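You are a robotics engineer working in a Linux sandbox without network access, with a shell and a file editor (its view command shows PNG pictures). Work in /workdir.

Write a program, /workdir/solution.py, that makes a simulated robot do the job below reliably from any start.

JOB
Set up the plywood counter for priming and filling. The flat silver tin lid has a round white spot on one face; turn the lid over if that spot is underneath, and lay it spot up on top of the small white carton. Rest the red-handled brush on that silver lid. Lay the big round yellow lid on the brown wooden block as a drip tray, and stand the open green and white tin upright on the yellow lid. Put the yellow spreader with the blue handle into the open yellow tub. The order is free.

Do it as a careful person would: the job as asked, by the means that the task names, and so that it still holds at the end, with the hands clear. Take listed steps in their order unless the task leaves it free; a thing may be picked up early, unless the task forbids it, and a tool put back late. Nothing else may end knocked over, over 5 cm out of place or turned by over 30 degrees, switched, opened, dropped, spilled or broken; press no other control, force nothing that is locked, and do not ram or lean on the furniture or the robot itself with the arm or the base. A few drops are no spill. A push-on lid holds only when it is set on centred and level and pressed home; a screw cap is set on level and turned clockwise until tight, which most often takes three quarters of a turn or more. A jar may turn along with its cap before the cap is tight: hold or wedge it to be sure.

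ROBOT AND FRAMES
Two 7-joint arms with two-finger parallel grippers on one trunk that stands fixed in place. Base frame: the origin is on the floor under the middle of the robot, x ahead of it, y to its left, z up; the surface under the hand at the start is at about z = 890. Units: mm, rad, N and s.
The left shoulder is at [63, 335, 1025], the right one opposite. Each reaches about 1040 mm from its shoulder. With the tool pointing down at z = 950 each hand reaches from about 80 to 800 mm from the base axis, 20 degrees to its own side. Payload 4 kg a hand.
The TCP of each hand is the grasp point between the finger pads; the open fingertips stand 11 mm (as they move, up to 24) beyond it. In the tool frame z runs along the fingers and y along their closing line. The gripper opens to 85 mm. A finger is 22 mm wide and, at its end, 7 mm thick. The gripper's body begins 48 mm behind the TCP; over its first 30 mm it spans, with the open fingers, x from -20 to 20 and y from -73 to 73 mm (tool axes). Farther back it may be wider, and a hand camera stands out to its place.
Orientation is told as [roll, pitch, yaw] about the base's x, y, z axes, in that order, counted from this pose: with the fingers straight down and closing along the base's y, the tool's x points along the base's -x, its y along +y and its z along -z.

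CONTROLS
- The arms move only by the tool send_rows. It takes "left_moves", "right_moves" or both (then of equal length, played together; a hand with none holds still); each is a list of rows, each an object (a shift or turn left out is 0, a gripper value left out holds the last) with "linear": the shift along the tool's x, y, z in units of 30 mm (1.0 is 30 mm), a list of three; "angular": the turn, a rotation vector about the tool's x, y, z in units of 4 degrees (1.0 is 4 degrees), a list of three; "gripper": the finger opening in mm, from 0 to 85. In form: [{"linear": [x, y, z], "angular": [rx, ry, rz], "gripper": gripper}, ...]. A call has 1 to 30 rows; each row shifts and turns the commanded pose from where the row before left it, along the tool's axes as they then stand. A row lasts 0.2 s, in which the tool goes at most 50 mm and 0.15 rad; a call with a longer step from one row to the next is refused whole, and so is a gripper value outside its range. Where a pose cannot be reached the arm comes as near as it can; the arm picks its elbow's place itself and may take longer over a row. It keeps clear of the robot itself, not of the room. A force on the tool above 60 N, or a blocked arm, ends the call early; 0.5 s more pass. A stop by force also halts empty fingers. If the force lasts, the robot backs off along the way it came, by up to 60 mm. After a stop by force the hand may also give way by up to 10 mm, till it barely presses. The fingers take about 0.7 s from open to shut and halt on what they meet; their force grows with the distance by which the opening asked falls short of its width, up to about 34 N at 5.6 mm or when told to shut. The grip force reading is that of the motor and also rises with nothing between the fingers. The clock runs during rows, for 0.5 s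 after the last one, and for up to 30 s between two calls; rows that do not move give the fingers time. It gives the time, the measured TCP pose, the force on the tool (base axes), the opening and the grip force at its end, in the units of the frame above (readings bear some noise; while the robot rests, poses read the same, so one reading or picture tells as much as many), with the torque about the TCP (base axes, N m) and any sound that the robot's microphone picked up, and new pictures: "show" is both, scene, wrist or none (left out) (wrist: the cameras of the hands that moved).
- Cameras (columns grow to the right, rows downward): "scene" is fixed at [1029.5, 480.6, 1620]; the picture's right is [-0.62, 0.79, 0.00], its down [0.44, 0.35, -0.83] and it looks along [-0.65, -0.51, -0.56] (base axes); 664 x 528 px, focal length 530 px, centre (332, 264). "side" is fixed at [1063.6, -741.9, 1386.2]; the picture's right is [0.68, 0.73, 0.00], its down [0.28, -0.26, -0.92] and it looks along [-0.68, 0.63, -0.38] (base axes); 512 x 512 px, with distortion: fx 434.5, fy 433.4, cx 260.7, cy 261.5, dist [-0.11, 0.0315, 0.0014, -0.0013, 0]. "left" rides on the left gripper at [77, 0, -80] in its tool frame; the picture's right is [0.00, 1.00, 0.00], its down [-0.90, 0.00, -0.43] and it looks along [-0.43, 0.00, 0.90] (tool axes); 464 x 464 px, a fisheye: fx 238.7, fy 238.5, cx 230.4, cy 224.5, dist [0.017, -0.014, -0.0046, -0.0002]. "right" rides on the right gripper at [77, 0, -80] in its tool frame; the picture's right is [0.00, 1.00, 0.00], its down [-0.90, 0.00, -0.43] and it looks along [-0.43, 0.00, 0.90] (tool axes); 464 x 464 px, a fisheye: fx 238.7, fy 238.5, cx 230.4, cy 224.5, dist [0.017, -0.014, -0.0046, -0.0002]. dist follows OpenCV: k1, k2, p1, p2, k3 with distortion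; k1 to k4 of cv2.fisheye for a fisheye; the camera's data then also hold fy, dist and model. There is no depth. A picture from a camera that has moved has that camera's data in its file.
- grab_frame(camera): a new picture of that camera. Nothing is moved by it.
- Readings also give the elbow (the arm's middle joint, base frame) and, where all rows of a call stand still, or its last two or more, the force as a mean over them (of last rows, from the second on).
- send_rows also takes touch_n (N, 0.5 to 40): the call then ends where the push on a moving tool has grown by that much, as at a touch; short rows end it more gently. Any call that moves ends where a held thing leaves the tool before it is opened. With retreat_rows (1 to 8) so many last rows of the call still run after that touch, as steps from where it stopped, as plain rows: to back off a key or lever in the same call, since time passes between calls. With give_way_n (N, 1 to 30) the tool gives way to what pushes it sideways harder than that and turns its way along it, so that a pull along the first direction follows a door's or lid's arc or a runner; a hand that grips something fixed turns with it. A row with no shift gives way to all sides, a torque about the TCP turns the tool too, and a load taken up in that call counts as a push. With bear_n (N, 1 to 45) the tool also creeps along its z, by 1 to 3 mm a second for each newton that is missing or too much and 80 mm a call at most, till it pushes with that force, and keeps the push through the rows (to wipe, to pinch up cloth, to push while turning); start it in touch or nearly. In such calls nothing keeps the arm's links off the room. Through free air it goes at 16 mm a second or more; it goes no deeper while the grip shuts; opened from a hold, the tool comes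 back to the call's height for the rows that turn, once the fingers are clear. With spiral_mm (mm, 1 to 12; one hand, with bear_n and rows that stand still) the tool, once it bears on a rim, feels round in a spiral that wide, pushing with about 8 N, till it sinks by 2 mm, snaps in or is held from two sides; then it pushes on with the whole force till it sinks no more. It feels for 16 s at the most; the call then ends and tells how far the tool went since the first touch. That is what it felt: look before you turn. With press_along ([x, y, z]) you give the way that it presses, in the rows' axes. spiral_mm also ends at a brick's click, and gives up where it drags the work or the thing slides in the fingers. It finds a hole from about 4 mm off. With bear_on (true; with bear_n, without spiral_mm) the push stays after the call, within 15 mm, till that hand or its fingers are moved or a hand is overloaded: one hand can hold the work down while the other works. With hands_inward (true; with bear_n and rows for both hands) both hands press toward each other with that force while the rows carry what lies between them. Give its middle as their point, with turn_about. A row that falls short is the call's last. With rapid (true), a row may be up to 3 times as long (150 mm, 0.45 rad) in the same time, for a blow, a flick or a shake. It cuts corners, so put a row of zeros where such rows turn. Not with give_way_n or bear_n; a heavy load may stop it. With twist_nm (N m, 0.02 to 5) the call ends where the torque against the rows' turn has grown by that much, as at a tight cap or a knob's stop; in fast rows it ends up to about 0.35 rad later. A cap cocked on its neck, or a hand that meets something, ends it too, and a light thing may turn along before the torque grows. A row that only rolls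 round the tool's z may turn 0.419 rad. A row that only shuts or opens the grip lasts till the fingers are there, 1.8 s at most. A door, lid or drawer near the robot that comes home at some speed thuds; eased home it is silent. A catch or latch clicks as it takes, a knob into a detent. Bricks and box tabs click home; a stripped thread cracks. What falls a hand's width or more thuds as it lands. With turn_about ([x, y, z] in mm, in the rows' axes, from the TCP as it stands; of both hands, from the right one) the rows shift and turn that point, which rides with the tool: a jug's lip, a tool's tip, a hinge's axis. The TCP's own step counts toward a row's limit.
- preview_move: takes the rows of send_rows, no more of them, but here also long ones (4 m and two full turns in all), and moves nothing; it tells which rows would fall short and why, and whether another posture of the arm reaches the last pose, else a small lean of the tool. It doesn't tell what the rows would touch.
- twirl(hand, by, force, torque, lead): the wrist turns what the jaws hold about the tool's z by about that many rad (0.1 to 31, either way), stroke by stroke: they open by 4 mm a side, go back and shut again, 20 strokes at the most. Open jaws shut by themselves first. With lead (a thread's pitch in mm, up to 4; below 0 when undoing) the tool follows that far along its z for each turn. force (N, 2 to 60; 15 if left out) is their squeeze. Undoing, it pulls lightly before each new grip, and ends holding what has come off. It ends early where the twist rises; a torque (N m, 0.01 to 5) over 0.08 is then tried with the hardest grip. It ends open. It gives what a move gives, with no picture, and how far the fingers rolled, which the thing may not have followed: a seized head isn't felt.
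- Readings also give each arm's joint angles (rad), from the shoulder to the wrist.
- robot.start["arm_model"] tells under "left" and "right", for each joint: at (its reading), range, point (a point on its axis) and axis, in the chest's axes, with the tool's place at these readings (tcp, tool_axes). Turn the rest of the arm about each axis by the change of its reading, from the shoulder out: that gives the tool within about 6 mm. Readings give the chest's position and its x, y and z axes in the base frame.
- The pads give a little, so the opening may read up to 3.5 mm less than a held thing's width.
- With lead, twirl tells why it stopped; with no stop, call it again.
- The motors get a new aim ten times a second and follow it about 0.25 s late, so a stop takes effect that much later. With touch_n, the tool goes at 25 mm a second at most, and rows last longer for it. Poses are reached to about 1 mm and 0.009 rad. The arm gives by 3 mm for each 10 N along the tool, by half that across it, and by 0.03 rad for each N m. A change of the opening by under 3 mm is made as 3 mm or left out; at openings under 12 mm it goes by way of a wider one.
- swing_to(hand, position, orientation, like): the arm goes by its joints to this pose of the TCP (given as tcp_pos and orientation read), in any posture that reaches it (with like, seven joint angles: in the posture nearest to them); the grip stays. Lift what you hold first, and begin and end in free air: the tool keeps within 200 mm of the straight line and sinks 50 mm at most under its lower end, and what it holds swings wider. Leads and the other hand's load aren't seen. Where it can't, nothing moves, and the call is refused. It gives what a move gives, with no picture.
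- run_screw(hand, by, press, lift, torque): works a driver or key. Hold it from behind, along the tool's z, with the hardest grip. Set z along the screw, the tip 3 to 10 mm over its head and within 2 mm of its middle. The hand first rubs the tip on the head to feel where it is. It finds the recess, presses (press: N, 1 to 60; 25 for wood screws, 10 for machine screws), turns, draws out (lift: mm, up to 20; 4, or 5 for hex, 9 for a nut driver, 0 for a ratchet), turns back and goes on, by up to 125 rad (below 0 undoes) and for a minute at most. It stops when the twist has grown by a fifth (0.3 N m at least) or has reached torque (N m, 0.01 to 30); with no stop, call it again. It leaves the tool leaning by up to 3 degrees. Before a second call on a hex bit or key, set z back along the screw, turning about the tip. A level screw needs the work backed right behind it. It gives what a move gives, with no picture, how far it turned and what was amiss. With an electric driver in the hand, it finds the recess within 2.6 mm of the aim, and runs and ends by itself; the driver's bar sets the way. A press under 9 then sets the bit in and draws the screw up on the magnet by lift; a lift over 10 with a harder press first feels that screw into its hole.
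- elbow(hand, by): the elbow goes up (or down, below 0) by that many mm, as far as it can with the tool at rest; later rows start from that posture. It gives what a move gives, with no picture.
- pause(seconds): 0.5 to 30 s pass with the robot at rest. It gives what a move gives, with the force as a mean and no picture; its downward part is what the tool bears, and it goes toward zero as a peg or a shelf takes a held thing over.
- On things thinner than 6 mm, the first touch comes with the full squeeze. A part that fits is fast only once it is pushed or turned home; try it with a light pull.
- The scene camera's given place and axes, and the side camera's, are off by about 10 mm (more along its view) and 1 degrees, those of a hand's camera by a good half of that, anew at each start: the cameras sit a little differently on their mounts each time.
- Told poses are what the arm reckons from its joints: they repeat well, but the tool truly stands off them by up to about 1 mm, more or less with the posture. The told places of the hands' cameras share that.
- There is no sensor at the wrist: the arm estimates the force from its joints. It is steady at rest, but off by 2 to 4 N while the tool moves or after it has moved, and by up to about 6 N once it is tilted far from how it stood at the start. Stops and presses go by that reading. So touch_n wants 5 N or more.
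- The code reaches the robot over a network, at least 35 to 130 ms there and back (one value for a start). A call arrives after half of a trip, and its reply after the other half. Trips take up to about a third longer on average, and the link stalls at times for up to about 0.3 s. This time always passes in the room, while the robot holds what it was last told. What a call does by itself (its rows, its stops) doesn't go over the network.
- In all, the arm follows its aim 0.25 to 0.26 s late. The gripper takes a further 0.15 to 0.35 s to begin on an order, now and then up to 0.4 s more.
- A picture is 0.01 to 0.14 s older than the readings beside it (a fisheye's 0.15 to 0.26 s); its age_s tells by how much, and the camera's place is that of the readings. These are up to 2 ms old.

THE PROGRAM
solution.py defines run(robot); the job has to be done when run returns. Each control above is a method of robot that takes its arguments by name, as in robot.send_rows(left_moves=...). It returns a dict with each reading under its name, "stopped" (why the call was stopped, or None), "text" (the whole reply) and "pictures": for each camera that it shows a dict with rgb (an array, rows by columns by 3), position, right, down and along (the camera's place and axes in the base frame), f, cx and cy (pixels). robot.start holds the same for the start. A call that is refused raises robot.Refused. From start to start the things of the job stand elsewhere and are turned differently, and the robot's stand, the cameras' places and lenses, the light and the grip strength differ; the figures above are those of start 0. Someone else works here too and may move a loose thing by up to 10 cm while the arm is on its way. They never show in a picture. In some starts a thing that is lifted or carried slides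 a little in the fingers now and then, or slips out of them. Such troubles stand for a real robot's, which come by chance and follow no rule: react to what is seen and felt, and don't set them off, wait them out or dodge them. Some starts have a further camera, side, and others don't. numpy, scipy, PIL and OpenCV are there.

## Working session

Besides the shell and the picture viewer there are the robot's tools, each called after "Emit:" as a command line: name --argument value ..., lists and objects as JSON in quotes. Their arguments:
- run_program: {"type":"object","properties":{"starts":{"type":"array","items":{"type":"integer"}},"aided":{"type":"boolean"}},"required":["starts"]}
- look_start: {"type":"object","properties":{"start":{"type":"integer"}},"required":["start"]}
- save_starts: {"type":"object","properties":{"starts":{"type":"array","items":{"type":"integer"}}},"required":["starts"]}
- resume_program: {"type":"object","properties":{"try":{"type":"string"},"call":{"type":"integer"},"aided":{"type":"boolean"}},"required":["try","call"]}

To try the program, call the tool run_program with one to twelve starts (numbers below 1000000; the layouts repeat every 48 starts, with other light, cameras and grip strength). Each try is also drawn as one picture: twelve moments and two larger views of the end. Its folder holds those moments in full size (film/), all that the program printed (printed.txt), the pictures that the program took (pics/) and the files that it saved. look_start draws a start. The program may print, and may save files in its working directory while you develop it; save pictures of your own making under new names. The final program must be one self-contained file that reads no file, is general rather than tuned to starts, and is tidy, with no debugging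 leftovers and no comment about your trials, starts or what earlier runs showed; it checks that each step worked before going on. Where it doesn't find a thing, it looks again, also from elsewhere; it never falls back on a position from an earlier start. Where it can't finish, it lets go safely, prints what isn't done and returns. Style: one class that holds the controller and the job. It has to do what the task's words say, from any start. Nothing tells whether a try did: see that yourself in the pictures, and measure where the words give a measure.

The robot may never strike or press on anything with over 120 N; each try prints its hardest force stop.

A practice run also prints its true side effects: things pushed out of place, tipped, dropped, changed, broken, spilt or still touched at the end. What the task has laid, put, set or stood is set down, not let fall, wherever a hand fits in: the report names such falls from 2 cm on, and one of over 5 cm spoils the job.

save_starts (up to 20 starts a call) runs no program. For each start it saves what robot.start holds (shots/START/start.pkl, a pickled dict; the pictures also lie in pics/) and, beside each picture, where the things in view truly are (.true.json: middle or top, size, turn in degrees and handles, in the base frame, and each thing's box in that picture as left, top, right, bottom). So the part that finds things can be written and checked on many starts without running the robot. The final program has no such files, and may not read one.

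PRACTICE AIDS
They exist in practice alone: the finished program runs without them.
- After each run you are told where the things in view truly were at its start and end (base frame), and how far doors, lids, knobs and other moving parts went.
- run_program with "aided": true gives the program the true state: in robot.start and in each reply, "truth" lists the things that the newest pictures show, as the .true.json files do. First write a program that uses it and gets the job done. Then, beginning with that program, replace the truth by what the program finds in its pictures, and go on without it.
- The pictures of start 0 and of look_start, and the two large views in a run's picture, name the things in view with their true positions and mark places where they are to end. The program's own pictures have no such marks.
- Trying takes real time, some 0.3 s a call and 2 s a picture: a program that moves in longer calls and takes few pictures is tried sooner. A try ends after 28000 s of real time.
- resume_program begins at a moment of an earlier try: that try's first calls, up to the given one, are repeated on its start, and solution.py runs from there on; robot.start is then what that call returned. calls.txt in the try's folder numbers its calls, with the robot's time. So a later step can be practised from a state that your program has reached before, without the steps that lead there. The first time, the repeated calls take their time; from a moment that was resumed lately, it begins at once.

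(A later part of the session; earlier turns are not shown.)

Emit:
run_program --starts '[192,196,235,226,219,189,190,156,197]' --aided true

```text
start 192: the program ran to its end; ended at 475 s after 321 calls; force stops 0; side effects: none; picture: runs/023_start192/film.png
truly, at the start (base frame, mm): primer tin lid middle [360.0, 173.0, 894.0], turned -12.0 degrees; downlight box middle [390.0, 318.0, 945.0], turned -12.0 degrees; filler tub lid middle [310.0, -100.0, 906.0], turned -90.0 degrees; oak worktop offcut middle [579.0, -48.0, 903.0], turned 100.0 degrees; primer tin middle [628.0, 254.0, 925.0], turned -137.0 degrees; plastic spreader middle [673.0, -356.0, 898.0], turned 177.0 degrees; yellow filler tub middle [457.0, -387.0, 979.0], turned -75.0 degrees; paint brush middle [282.0, -430.0, 896.0], turned 101.0 degrees
truly, at the end (base frame, mm): primer tin lid middle [386.0, 324.0, 1004.0], turned -153.0 degrees; downlight box middle [391.0, 322.0, 945.0], turned -11.0 degrees; filler tub lid middle [584.0, -48.0, 933.0], turned -95.0 degrees; oak worktop offcut middle [579.0, -48.0, 903.0], turned 100.0 degrees; primer tin middle [585.0, -49.0, 973.0], turned -87.0 degrees; yellow filler tub middle [457.0, -387.0, 979.0], turned -75.0 degrees; paint brush middle [388.0, 313.0, 1015.0], turned 105.0 degrees
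truly, parts that move: peninsula top drawer slides from 0 (shut) to 410 (open) mm: 0 at the start, 0 to 0 on the way, 0 at the end
| sye-l90@35 Gye-r0@61 [80 look yellow lid err 10 ] Pye-r14@80 [101 look tin moved 89 ] Gti-l90@108 Pti-l90@120 [129 look silver lid err 8 ] Gsp-r80@140 Psp-r45@157 ssi-r90@178 ssi-r62@200 [222 look silver lid err 10 ] Gsi-l20@222 Psi-l13@241 Gbr-l58@267 Pbr-l58@282 | cpu 93

start 196: the program ran to its end; ended at 467 s after 298 calls; force stops 0; side effects: none; picture: runs/023_start196/film.png
truly, at the start (base frame, mm): primer tin lid middle [368.0, 94.0, 905.0], turned -35.0 degrees; downlight box middle [444.0, 204.0, 945.0], turned -34.0 degrees; filler tub lid middle [360.0, -51.0, 907.0], turned -90.0 degrees; oak worktop offcut middle [730.0, 60.0, 903.0], turned -2.0 degrees; primer tin middle [827.0, 287.0, 925.0], turned 31.0 degrees; plastic spreader middle [688.0, -133.0, 898.0], turned 27.0 degrees; yellow filler tub middle [568.0, -346.0, 979.0], turned -119.0 degrees; paint brush middle [324.0, -385.0, 896.0], turned 42.0 degrees
truly, at the end (base frame, mm): primer tin lid middle [439.0, 212.0, 1004.0], turned 150.0 degrees; downlight box middle [444.0, 204.0, 945.0], turned -34.0 degrees; filler tub lid middle [744.0, 70.0, 933.0], turned -75.0 degrees; oak worktop offcut middle [730.0, 60.0, 903.0], turned -2.0 degrees; primer tin middle [732.0, 62.0, 973.0], turned -5.0 degrees; yellow filler tub middle [568.0, -346.0, 979.0], turned -119.0 degrees; paint brush middle [449.0, 210.0, 1015.0], turned -179.0 degrees
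truly, parts that move: peninsula top drawer slides from 0 (shut) to 410 (open) mm: 0 at the start, 0 to 0 on the way, 0 at the end; peninsula middle drawer slides from 0 (shut) to 410 (open) mm: 0 at the start, 0 to 0 on the way, 0 at the end
| sye-l90@35 [44 look silver lid err 11 ] [55 look silver lid err 11 ] Gye-l45@55 [69 look yellow lid err 9 silver lid err 11 ] Pye-l14@69 [79 look silver lid err 11 ] [88 look tin moved 71 silver lid err 11 ] [96 look silver lid err 11 ] Gti-l58@96 [110 look silver lid err 11 ] Pti-l58@110 [121 look silver lid err 11 ] [142 look silver lid err 11 ] Gsp-r90@142 [157 look silver lid err 11 ] Psp-r55@157 [166 look silver lid err 11 ] [175 look silver lid err 11 ] ssi-r90@175 Gsi-r45@198 Psi-r13@218 Gbr-r70@243 Pbr-r70@259 | cpu 102

start 235: the program ran to its end; ended at 530 s after 306 calls; force stops 0; side effects: none; picture: runs/023_start235/film.png
truly, at the start (base frame, mm): primer tin lid middle [581.0, 141.0, 894.0], turned 162.0 degrees; downlight box middle [497.0, 75.0, 945.0], turned 137.0 degrees; filler tub lid middle [310.0, -100.0, 906.0], turned -90.0 degrees; oak worktop offcut middle [728.0, 56.0, 903.0], turned 169.0 degrees; primer tin middle [595.0, 251.0, 925.0], turned 109.0 degrees; plastic spreader middle [688.0, -405.0, 898.0], turned 136.0 degrees; yellow filler tub middle [475.0, -344.0, 979.0], turned 103.0 degrees; paint brush middle [274.0, -340.0, 896.0], turned -83.0 degrees
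truly, at the end (base frame, mm): primer tin lid middle [495.0, 70.0, 1004.0], turned 14.0 degrees; downlight box middle [497.0, 74.0, 945.0], turned 137.0 degrees; filler tub lid middle [736.0, 63.0, 932.0], turned -60.0 degrees; oak worktop offcut middle [728.0, 56.0, 903.0], turned 169.0 degrees; primer tin middle [740.0, 60.0, 972.0], turned 151.0 degrees; yellow filler tub middle [475.0, -344.0, 979.0], turned 103.0 degrees; paint brush middle [481.0, 62.0, 1015.0], turned -30.0 degrees
truly, parts that move: peninsula top drawer slides from 0 (shut) to 410 (open) mm: 0 at the start, 0 to 0 on the way, 0 at the end
| sye-r90@36 Gye-l0@61 REFUSED swing_to it found no way there; nothing moved
[89 look yellow lid err 10 ] Pye-l14@89 Gti-l70@116 Pti-l70@132 Gsp-r80@152 Psp-r45@170 ssi-l75@190 Gsi-l20@212 Psi-l13@230 Gbr-l58@254 [268 look silver lid err 14 ] Pbr-l58@268 [277 look silver lid err 14 ] | cpu 126

start 226: the program ran to its end; ended at 714 s after 458 calls; force stops 0; side effects: none; picture: runs/023_start226/film.png
truly, at the start (base frame, mm): primer tin lid middle [785.0, -10.0, 894.0], turned 10.0 degrees; downlight box middle [762.0, 122.0, 945.0], turned 10.0 degrees; filler tub lid middle [510.0, -100.0, 906.0], turned -90.0 degrees; oak worktop offcut middle [979.0, 94.0, 903.0], turned -174.0 degrees; primer tin middle [792.0, 294.0, 925.0], turned -63.0 degrees; plastic spreader middle [748.0, -153.0, 898.0], turned -133.0 degrees; yellow filler tub middle [849.0, -417.0, 979.0], turned -116.0 degrees; paint brush middle [510.0, -316.0, 896.0], turned -103.0 degrees
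truly, at the end (base frame, mm): primer tin lid middle [768.0, 109.0, 1004.0], turned -77.0 degrees; downlight box middle [762.0, 121.0, 945.0], turned 10.0 degrees; filler tub lid middle [977.0, 94.0, 933.0], turned -11.0 degrees; oak worktop offcut middle [979.0, 94.0, 903.0], turned -174.0 degrees; primer tin middle [982.0, 89.0, 973.0], turned 33.0 degrees; yellow filler tub middle [849.0, -417.0, 979.0], turned -116.0 degrees; paint brush middle [776.0, 111.0, 1015.0], turned -150.0 degrees
truly, parts that move: peninsula top drawer slides from 0 (shut) to 410 (open) mm: 0 at the start, 0 to 0 on the way, 0 at the end; peninsula middle drawer slides from 0 (shut) to 410 (open) mm: 0 at the start, 0 to 0 on the way, 0 at the end
| sye-r90@35 Gye-r20@58 [78 look yellow lid err 10 ] Pye-r14@78 Gti-l35@100 STOP 111 stopped in row 1 (left hand): the arm was blocked; the commanded pose is now the measured one
NOROUTE@111 Pti-l35@122ASIDE | [169 look spreader moved 97 ] Gsp-r80@177 Psp-r45@193 ssi-r62@209 ssi-r75@225 Gsi-l20@250 Psi-l13@270 Gbr-r45@291 Pbr-r45@307 Gti-l35@327 STOP 339 stopped in row 2 (left hand): the arm was blocked; the commanded pose is now the measured one
NOROUTE@339 Pti-l35@350ASIDE | Gti-l35@397 Pti-l35@416 | cpu 149

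start 219: the program ran to its end; ended at 851 s after 467 calls; force stops 0; side effects: none; picture: runs/023_start219/film.png
truly, at the start (base frame, mm): primer tin lid middle [766.0, 28.0, 911.0], turned 87.0 degrees; downlight box middle [631.0, 41.0, 945.0], turned 86.0 degrees; filler tub lid middle [460.0, -50.0, 906.0], turned -90.0 degrees; oak worktop offcut middle [896.0, 65.0, 903.0], turned -171.0 degrees; primer tin middle [730.0, 260.0, 925.0], turned -145.0 degrees; plastic spreader middle [812.0, -167.0, 898.0], turned 24.0 degrees; yellow filler tub middle [632.0, -339.0, 979.0], turned 88.0 degrees; paint brush middle [425.0, -321.0, 896.0], turned -85.0 degrees
truly, at the end (base frame, mm): primer tin lid middle [766.0, 28.0, 895.0], turned 87.0 degrees; downlight box middle [631.0, 41.0, 945.0], turned 86.0 degrees; filler tub lid middle [904.0, 65.0, 938.0], turned -85.0 degrees; oak worktop offcut middle [898.0, 65.0, 908.0], turned -171.0 degrees; primer tin middle [904.0, 67.0, 978.0], turned 170.0 degrees; yellow filler tub middle [632.0, -339.0, 979.0], turned 88.0 degrees; paint brush middle [425.0, -321.0, 896.0], turned -85.0 degrees
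truly, parts that move: peninsula top drawer slides from 0 (shut) to 410 (open) mm: 0 at the start, 0 to 0 on the way, 0 at the end
| ssi-r50@35!FAIL | [67 survey silver lid moved 515 silver lid err 518 ] [78 look silver lid err 518 ] Gsp-r80@78 [94 look silver lid err 518 ] Psp-r65@94 [103 look silver lid err 518 ] NOPLAN-slide-si@103 | [135 survey silver lid err 518 ] [143 look silver lid err 518 ] sye-r90@143 [152 look silver lid err 518 ] [169 look silver lid err 518 ] Gye-l32@169 [187 look silver lid err 518 ] Pye-l21@187 [196 look silver lid err 518 ] [208 look silver lid err 518 ] Gti-l45@208 [223 look silver lid err 518 ] Pti-l45@223 [234 look silver lid err 518 ] NOPLAN-slide-si@234 | [264 survey silver lid err 519 ] NOPLAN-slide-si@264 | [293 survey silver lid err 519 ] NOPLAN-slide-si@293 | [322 survey silver lid err 519 ] NOPLAN-slide-si@322 | [351 survey silver lid err 518 ] NOPLAN-slide-si@351 | [380 survey silver lid err 518 ] NOPLAN-slide-si@380 | [409 survey silver lid err 519 ] NOPLAN-slide-si@409 | [438 survey silver lid err 519 ] NOPLAN-slide-si@438 | [467 survey silver lid err 520 ] Not done: the silver lid is not in its place at the carton.
Not done: the brush is not in its place at the silver lid.
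cpu 255

start 189: the program ran to its end; ended at 443 s after 298 calls; force stops 0; side effects: none; picture: runs/023_start189/film.png
truly, at the start (base frame, mm): primer tin lid middle [408.0, 357.0, 894.0], turned -153.0 degrees; downlight box middle [467.0, 238.0, 945.0], turned -153.0 degrees; filler tub lid middle [410.0, -50.0, 906.0], turned -90.0 degrees; oak worktop offcut middle [684.0, 116.0, 903.0], turned -107.0 degrees; primer tin middle [690.0, 351.0, 925.0], turned -86.0 degrees; plastic spreader middle [641.0, -160.0, 898.0], turned 31.0 degrees; yellow filler tub middle [562.0, -355.0, 979.0], turned -100.0 degrees; paint brush middle [346.0, -374.0, 896.0], turned 52.0 degrees
truly, at the end (base frame, mm): primer tin lid middle [468.0, 231.0, 1004.0], turned -1.0 degrees; downlight box middle [467.0, 238.0, 945.0], turned -154.0 degrees; filler tub lid middle [699.0, 121.0, 934.0], turned -34.0 degrees; oak worktop offcut middle [684.0, 116.0, 903.0], turned -107.0 degrees; primer tin middle [691.0, 117.0, 973.0], turned -131.0 degrees; yellow filler tub middle [562.0, -355.0, 979.0], turned -100.0 degrees; paint brush middle [477.0, 234.0, 1015.0], turned -165.0 degrees
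truly, parts that move: peninsula top drawer slides from 0 (shut) to 410 (open) mm: 0 at the start, 0 to 0 on the way, 0 at the end; peninsula middle drawer slides from 0 (shut) to 410 (open) mm: 0 at the start, 0 to 0 on the way, 0 at the end
| sye-r90@35 Gye-r20@61 [81 look yellow lid err 10 ] Pye-r14@81 Gti-l90@102 Pti-l90@117 Gsp-r90@140 Psp-r55@156 ssi-l90@174 Gsi-l20@191 REFUSED swing_to it found no way there; nothing moved
Psi-l13@216 Gbr-r70@244 Pbr-r70@259 | cpu 84

start 190: the program ran to its end; ended at 444 s after 297 calls; force stops 0; side effects: none; picture: runs/023_start190/film.png
truly, at the start (base frame, mm): primer tin lid middle [513.0, 219.0, 894.0], turned 119.0 degrees; downlight box middle [386.0, 148.0, 945.0], turned 119.0 degrees; filler tub lid middle [460.0, -100.0, 906.0], turned -90.0 degrees; oak worktop offcut middle [685.0, -13.0, 903.0], turned -4.0 degrees; primer tin middle [916.0, 216.0, 925.0], turned 159.0 degrees; plastic spreader middle [733.0, -167.0, 898.0], turned 7.0 degrees; yellow filler tub middle [733.0, -401.0, 979.0], turned 10.0 degrees; paint brush middle [479.0, -391.0, 896.0], turned -57.0 degrees
truly, at the end (base frame, mm): primer tin lid middle [386.0, 139.0, 1004.0], turned 66.0 degrees; downlight box middle [386.0, 147.0, 945.0], turned 119.0 degrees; filler tub lid middle [691.0, -15.0, 929.0], turned -54.0 degrees; oak worktop offcut middle [685.0, -13.0, 903.0], turned -4.0 degrees; primer tin middle [686.0, -13.0, 969.0], turned 119.0 degrees; yellow filler tub middle [733.0, -401.0, 979.0], turned 10.0 degrees; paint brush middle [377.0, 136.0, 1015.0], turned 30.0 degrees
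truly, parts that move: peninsula top drawer slides from 0 (shut) to 410 (open) mm: 0 at the start, 0 to 0 on the way, 0 at the end; peninsula middle drawer slides from 0 (shut) to 410 (open) mm: 0 at the start, 0 to 0 on the way, 0 at the end
| sye-r90@35 Gye-r20@55 Pye-r14@72 Gti-l45@93 Pti-l45@109!FAIL | [153 look tin err 9 ] Gsp-r80@153 Psp-r65@169 ssi-l90@188 Gsi-l20@209 Psi-l13@226 Gbr-r80@245 Pbr-r80@259 | cpu 79

start 156: the program ran to its end; ended at 439 s after 289 calls; force stops 0; side effects: none; picture: runs/023_start156/film.png
truly, at the start (base frame, mm): primer tin lid middle [541.0, 335.0, 894.0], turned 138.0 degrees; downlight box middle [451.0, 236.0, 945.0], turned 138.0 degrees; filler tub lid middle [460.0, -50.0, 906.0], turned -90.0 degrees; oak worktop offcut middle [721.0, 119.0, 903.0], turned -51.0 degrees; primer tin middle [941.0, 326.0, 925.0], turned -118.0 degrees; plastic spreader middle [731.0, -151.0, 898.0], turned -77.0 degrees; yellow filler tub middle [635.0, -356.0, 979.0], turned -96.0 degrees; paint brush middle [437.0, -265.0, 896.0], turned 57.0 degrees
truly, at the end (base frame, mm): primer tin lid middle [455.0, 227.0, 1004.0], turned 70.0 degrees; downlight box middle [451.0, 235.0, 945.0], turned 137.0 degrees; filler tub lid middle [724.0, 117.0, 933.0], turned -44.0 degrees; oak worktop offcut middle [721.0, 119.0, 903.0], turned -51.0 degrees; primer tin middle [719.0, 118.0, 973.0], turned -135.0 degrees; yellow filler tub middle [635.0, -356.0, 979.0], turned -96.0 degrees; paint brush middle [455.0, 226.0, 1015.0], turned -165.0 degrees
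truly, parts that move: peninsula top drawer slides from 0 (shut) to 410 (open) mm: 0 at the start, 0 to 0 on the way, 0 at the end
| [35 look brush err 9 ] sye-r90@35 Gye-r20@58 Pye-r14@72 Gti-l45@102 Pti-l45@113 [133 look spreader moved 67 ] Gsp-r58@142 Psp-r74@156 ssi-l90@176 Gsi-l20@199 Psi-l13@215 Gbr-r70@234 Pbr-r70@251 | cpu 78

start 197: the program ran to its end; ended at 953 s after 495 calls; force stops 0; side effects: none; picture: runs/023_start197/film.png
truly, at the start (base frame, mm): primer tin lid middle [549.0, 642.0, 4.0], turned 180.0 degrees; downlight box middle [547.0, 331.0, 945.0], turned 180.0 degrees; filler tub lid middle [460.0, -50.0, 906.0], turned -90.0 degrees; oak worktop offcut middle [827.0, 66.0, 903.0], turned -129.0 degrees; primer tin middle [691.0, 348.0, 925.0], turned 150.0 degrees; plastic spreader middle [814.0, -206.0, 898.0], turned -124.0 degrees; yellow filler tub middle [576.0, -375.0, 979.0], turned -175.0 degrees; paint brush middle [477.0, -227.0, 896.0], turned 3.0 degrees
truly, at the end (base frame, mm): primer tin lid middle [549.0, 642.0, 4.0], turned 180.0 degrees; downlight box middle [547.0, 331.0, 945.0], turned 180.0 degrees; filler tub lid middle [829.0, 68.0, 933.0], turned -122.0 degrees; oak worktop offcut middle [827.0, 66.0, 903.0], turned -129.0 degrees; primer tin middle [827.0, 68.0, 973.0], turned 167.0 degrees; yellow filler tub middle [576.0, -375.0, 979.0], turned -175.0 degrees; paint brush middle [477.0, -227.0, 896.0], turned 3.0 degrees
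truly, parts that move: peninsula top drawer slides from 0 (shut) to 410 (open) mm: 0 at the start, 0 to 0 on the way, 0 at the end
| [27 survey silver lid err 1453 ] | [59 survey silver lid err 1453 ] [67 look silver lid err 1453 gone ['spreader']] sye-r90@67 [76 look silver lid err 1453 gone ['spreader', 'brush']] [93 look silver lid err 1453 ] Gye-l20@93 [108 look silver lid err 1453 ] Pye-l14@108 [118 look silver lid err 1453 ] [130 look tin moved 97 silver lid err 1453 ] [138 look silver lid err 1453 ] Gti-l58@138 [151 look silver lid err 1453 ] Pti-l58@151 [160 look silver lid err 1453 ] [174 look silver lid err 1456 ] Gsp-r58@174 [187 look silver lid err 1454 ] Psp-r58@187ASIDE [196 look silver lid err 1454 ] [208 look silver lid err 1454 ] Gsp-r90@208 [224 look silver lid err 1454 ] Psp-r55@224 [233 look silver lid err 1454 ] NOPLAN-slide-si@233 | [263 survey silver lid err 1454 ] NOPLAN-slide-si@263 | [292 survey silver lid err 1453 ] NOPLAN-slide-si@292 | [321 survey silver lid err 1453 ] NOPLAN-slide-si@321 | [350 survey silver lid err 1454 ] NOPLAN-slide-si@350 | [379 survey silver lid err 1454 ] NOPLAN-slide-si@379 | [408 survey silver lid err 1454 ] NOPLAN-slide-si@408 | [437 survey silver lid err 1454 ] NOPLAN-slide-si@437 | [466 survey silver lid err 1454 ] NOPLAN-slide-si@466 | [495 survey silver lid err 1454 ] Not done: the silver lid is not in its place at the carton.
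Not done: the brush is not in its place at the silver lid.
cpu 293
```

```bash
cd /workdir && ls && wc -l src/*.py && ls runs runs/023
```

```text
__pycache__
base.py
both.sh
build.sh
c1.py
c2.py
c3.py
c4.py
cam.py
d11.py
data.py
e1.py
ed.py
exp.py
inh.py
k2.py
k3.py
k4.py
kin.py
ksim.py
lg.sh
mkexp.sh
mont.py
off.py
pics
pos.py
rp.py
runs
shots
solution.py
sp.py
src
src_bak1
src_bak2
start0
t1.py
t2.py
tile.py
tools_common.py
v
v1.py
v2.py
v3.py
v4.py
v5.py
v6.py
v7.py
v8.py
   30 src/collect.py
   59 src/dev.py
    7 src/exp_base.py
  174 src/head.py
  399 src/job.py
   67 src/job_test.py
  469 src/motion.py
  288 src/vision.py
  159 src/watch.py
 1652 total
runs:
004_start0
005_start0
006_start0
007_start0
008_start0
009_start27
009_start39
009_start4
009_start9
010_start0
010_start1
010_start11
010_start12
010_start13
010_start14
010_start15
010_start16
010_start2
010_start3
010_start7
010_start8
011_start65
011_start67
011_start70
011_start72
011_start77
011_start78
011_start79
011_start80
011_start81
011_start82
011_start84
011_start85
012_start100
012_start105
012_start123
012_start135
012_start58
012_start74
012_start91
012_start92
012_start93
012_start94
012_start95
013_start0
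013_start3
014_start1
014_start2
014_start3
014_start7
015_start1
016_start15
016_start24
016_start4
016_start9
017_start13
017_start17
017_start27
017_start34
017_start39
017_start8
018_start155
018_start156
018_start158
018_start163
018_start166
018_start171
018_start173
018_start174
018_start175
019_start171
020_start171
021_start171
022_start149
022_start160
022_start176
022_start177
022_start180
022_start181
022_start187
022_start188
022_start189
022_start190
022_start191
023_start156
023_start189
023_start190
023_start192
023_start196
023_start197
023_start219
023_start226
023_start235ls: cannot access 'runs/023': No such file or directory
```

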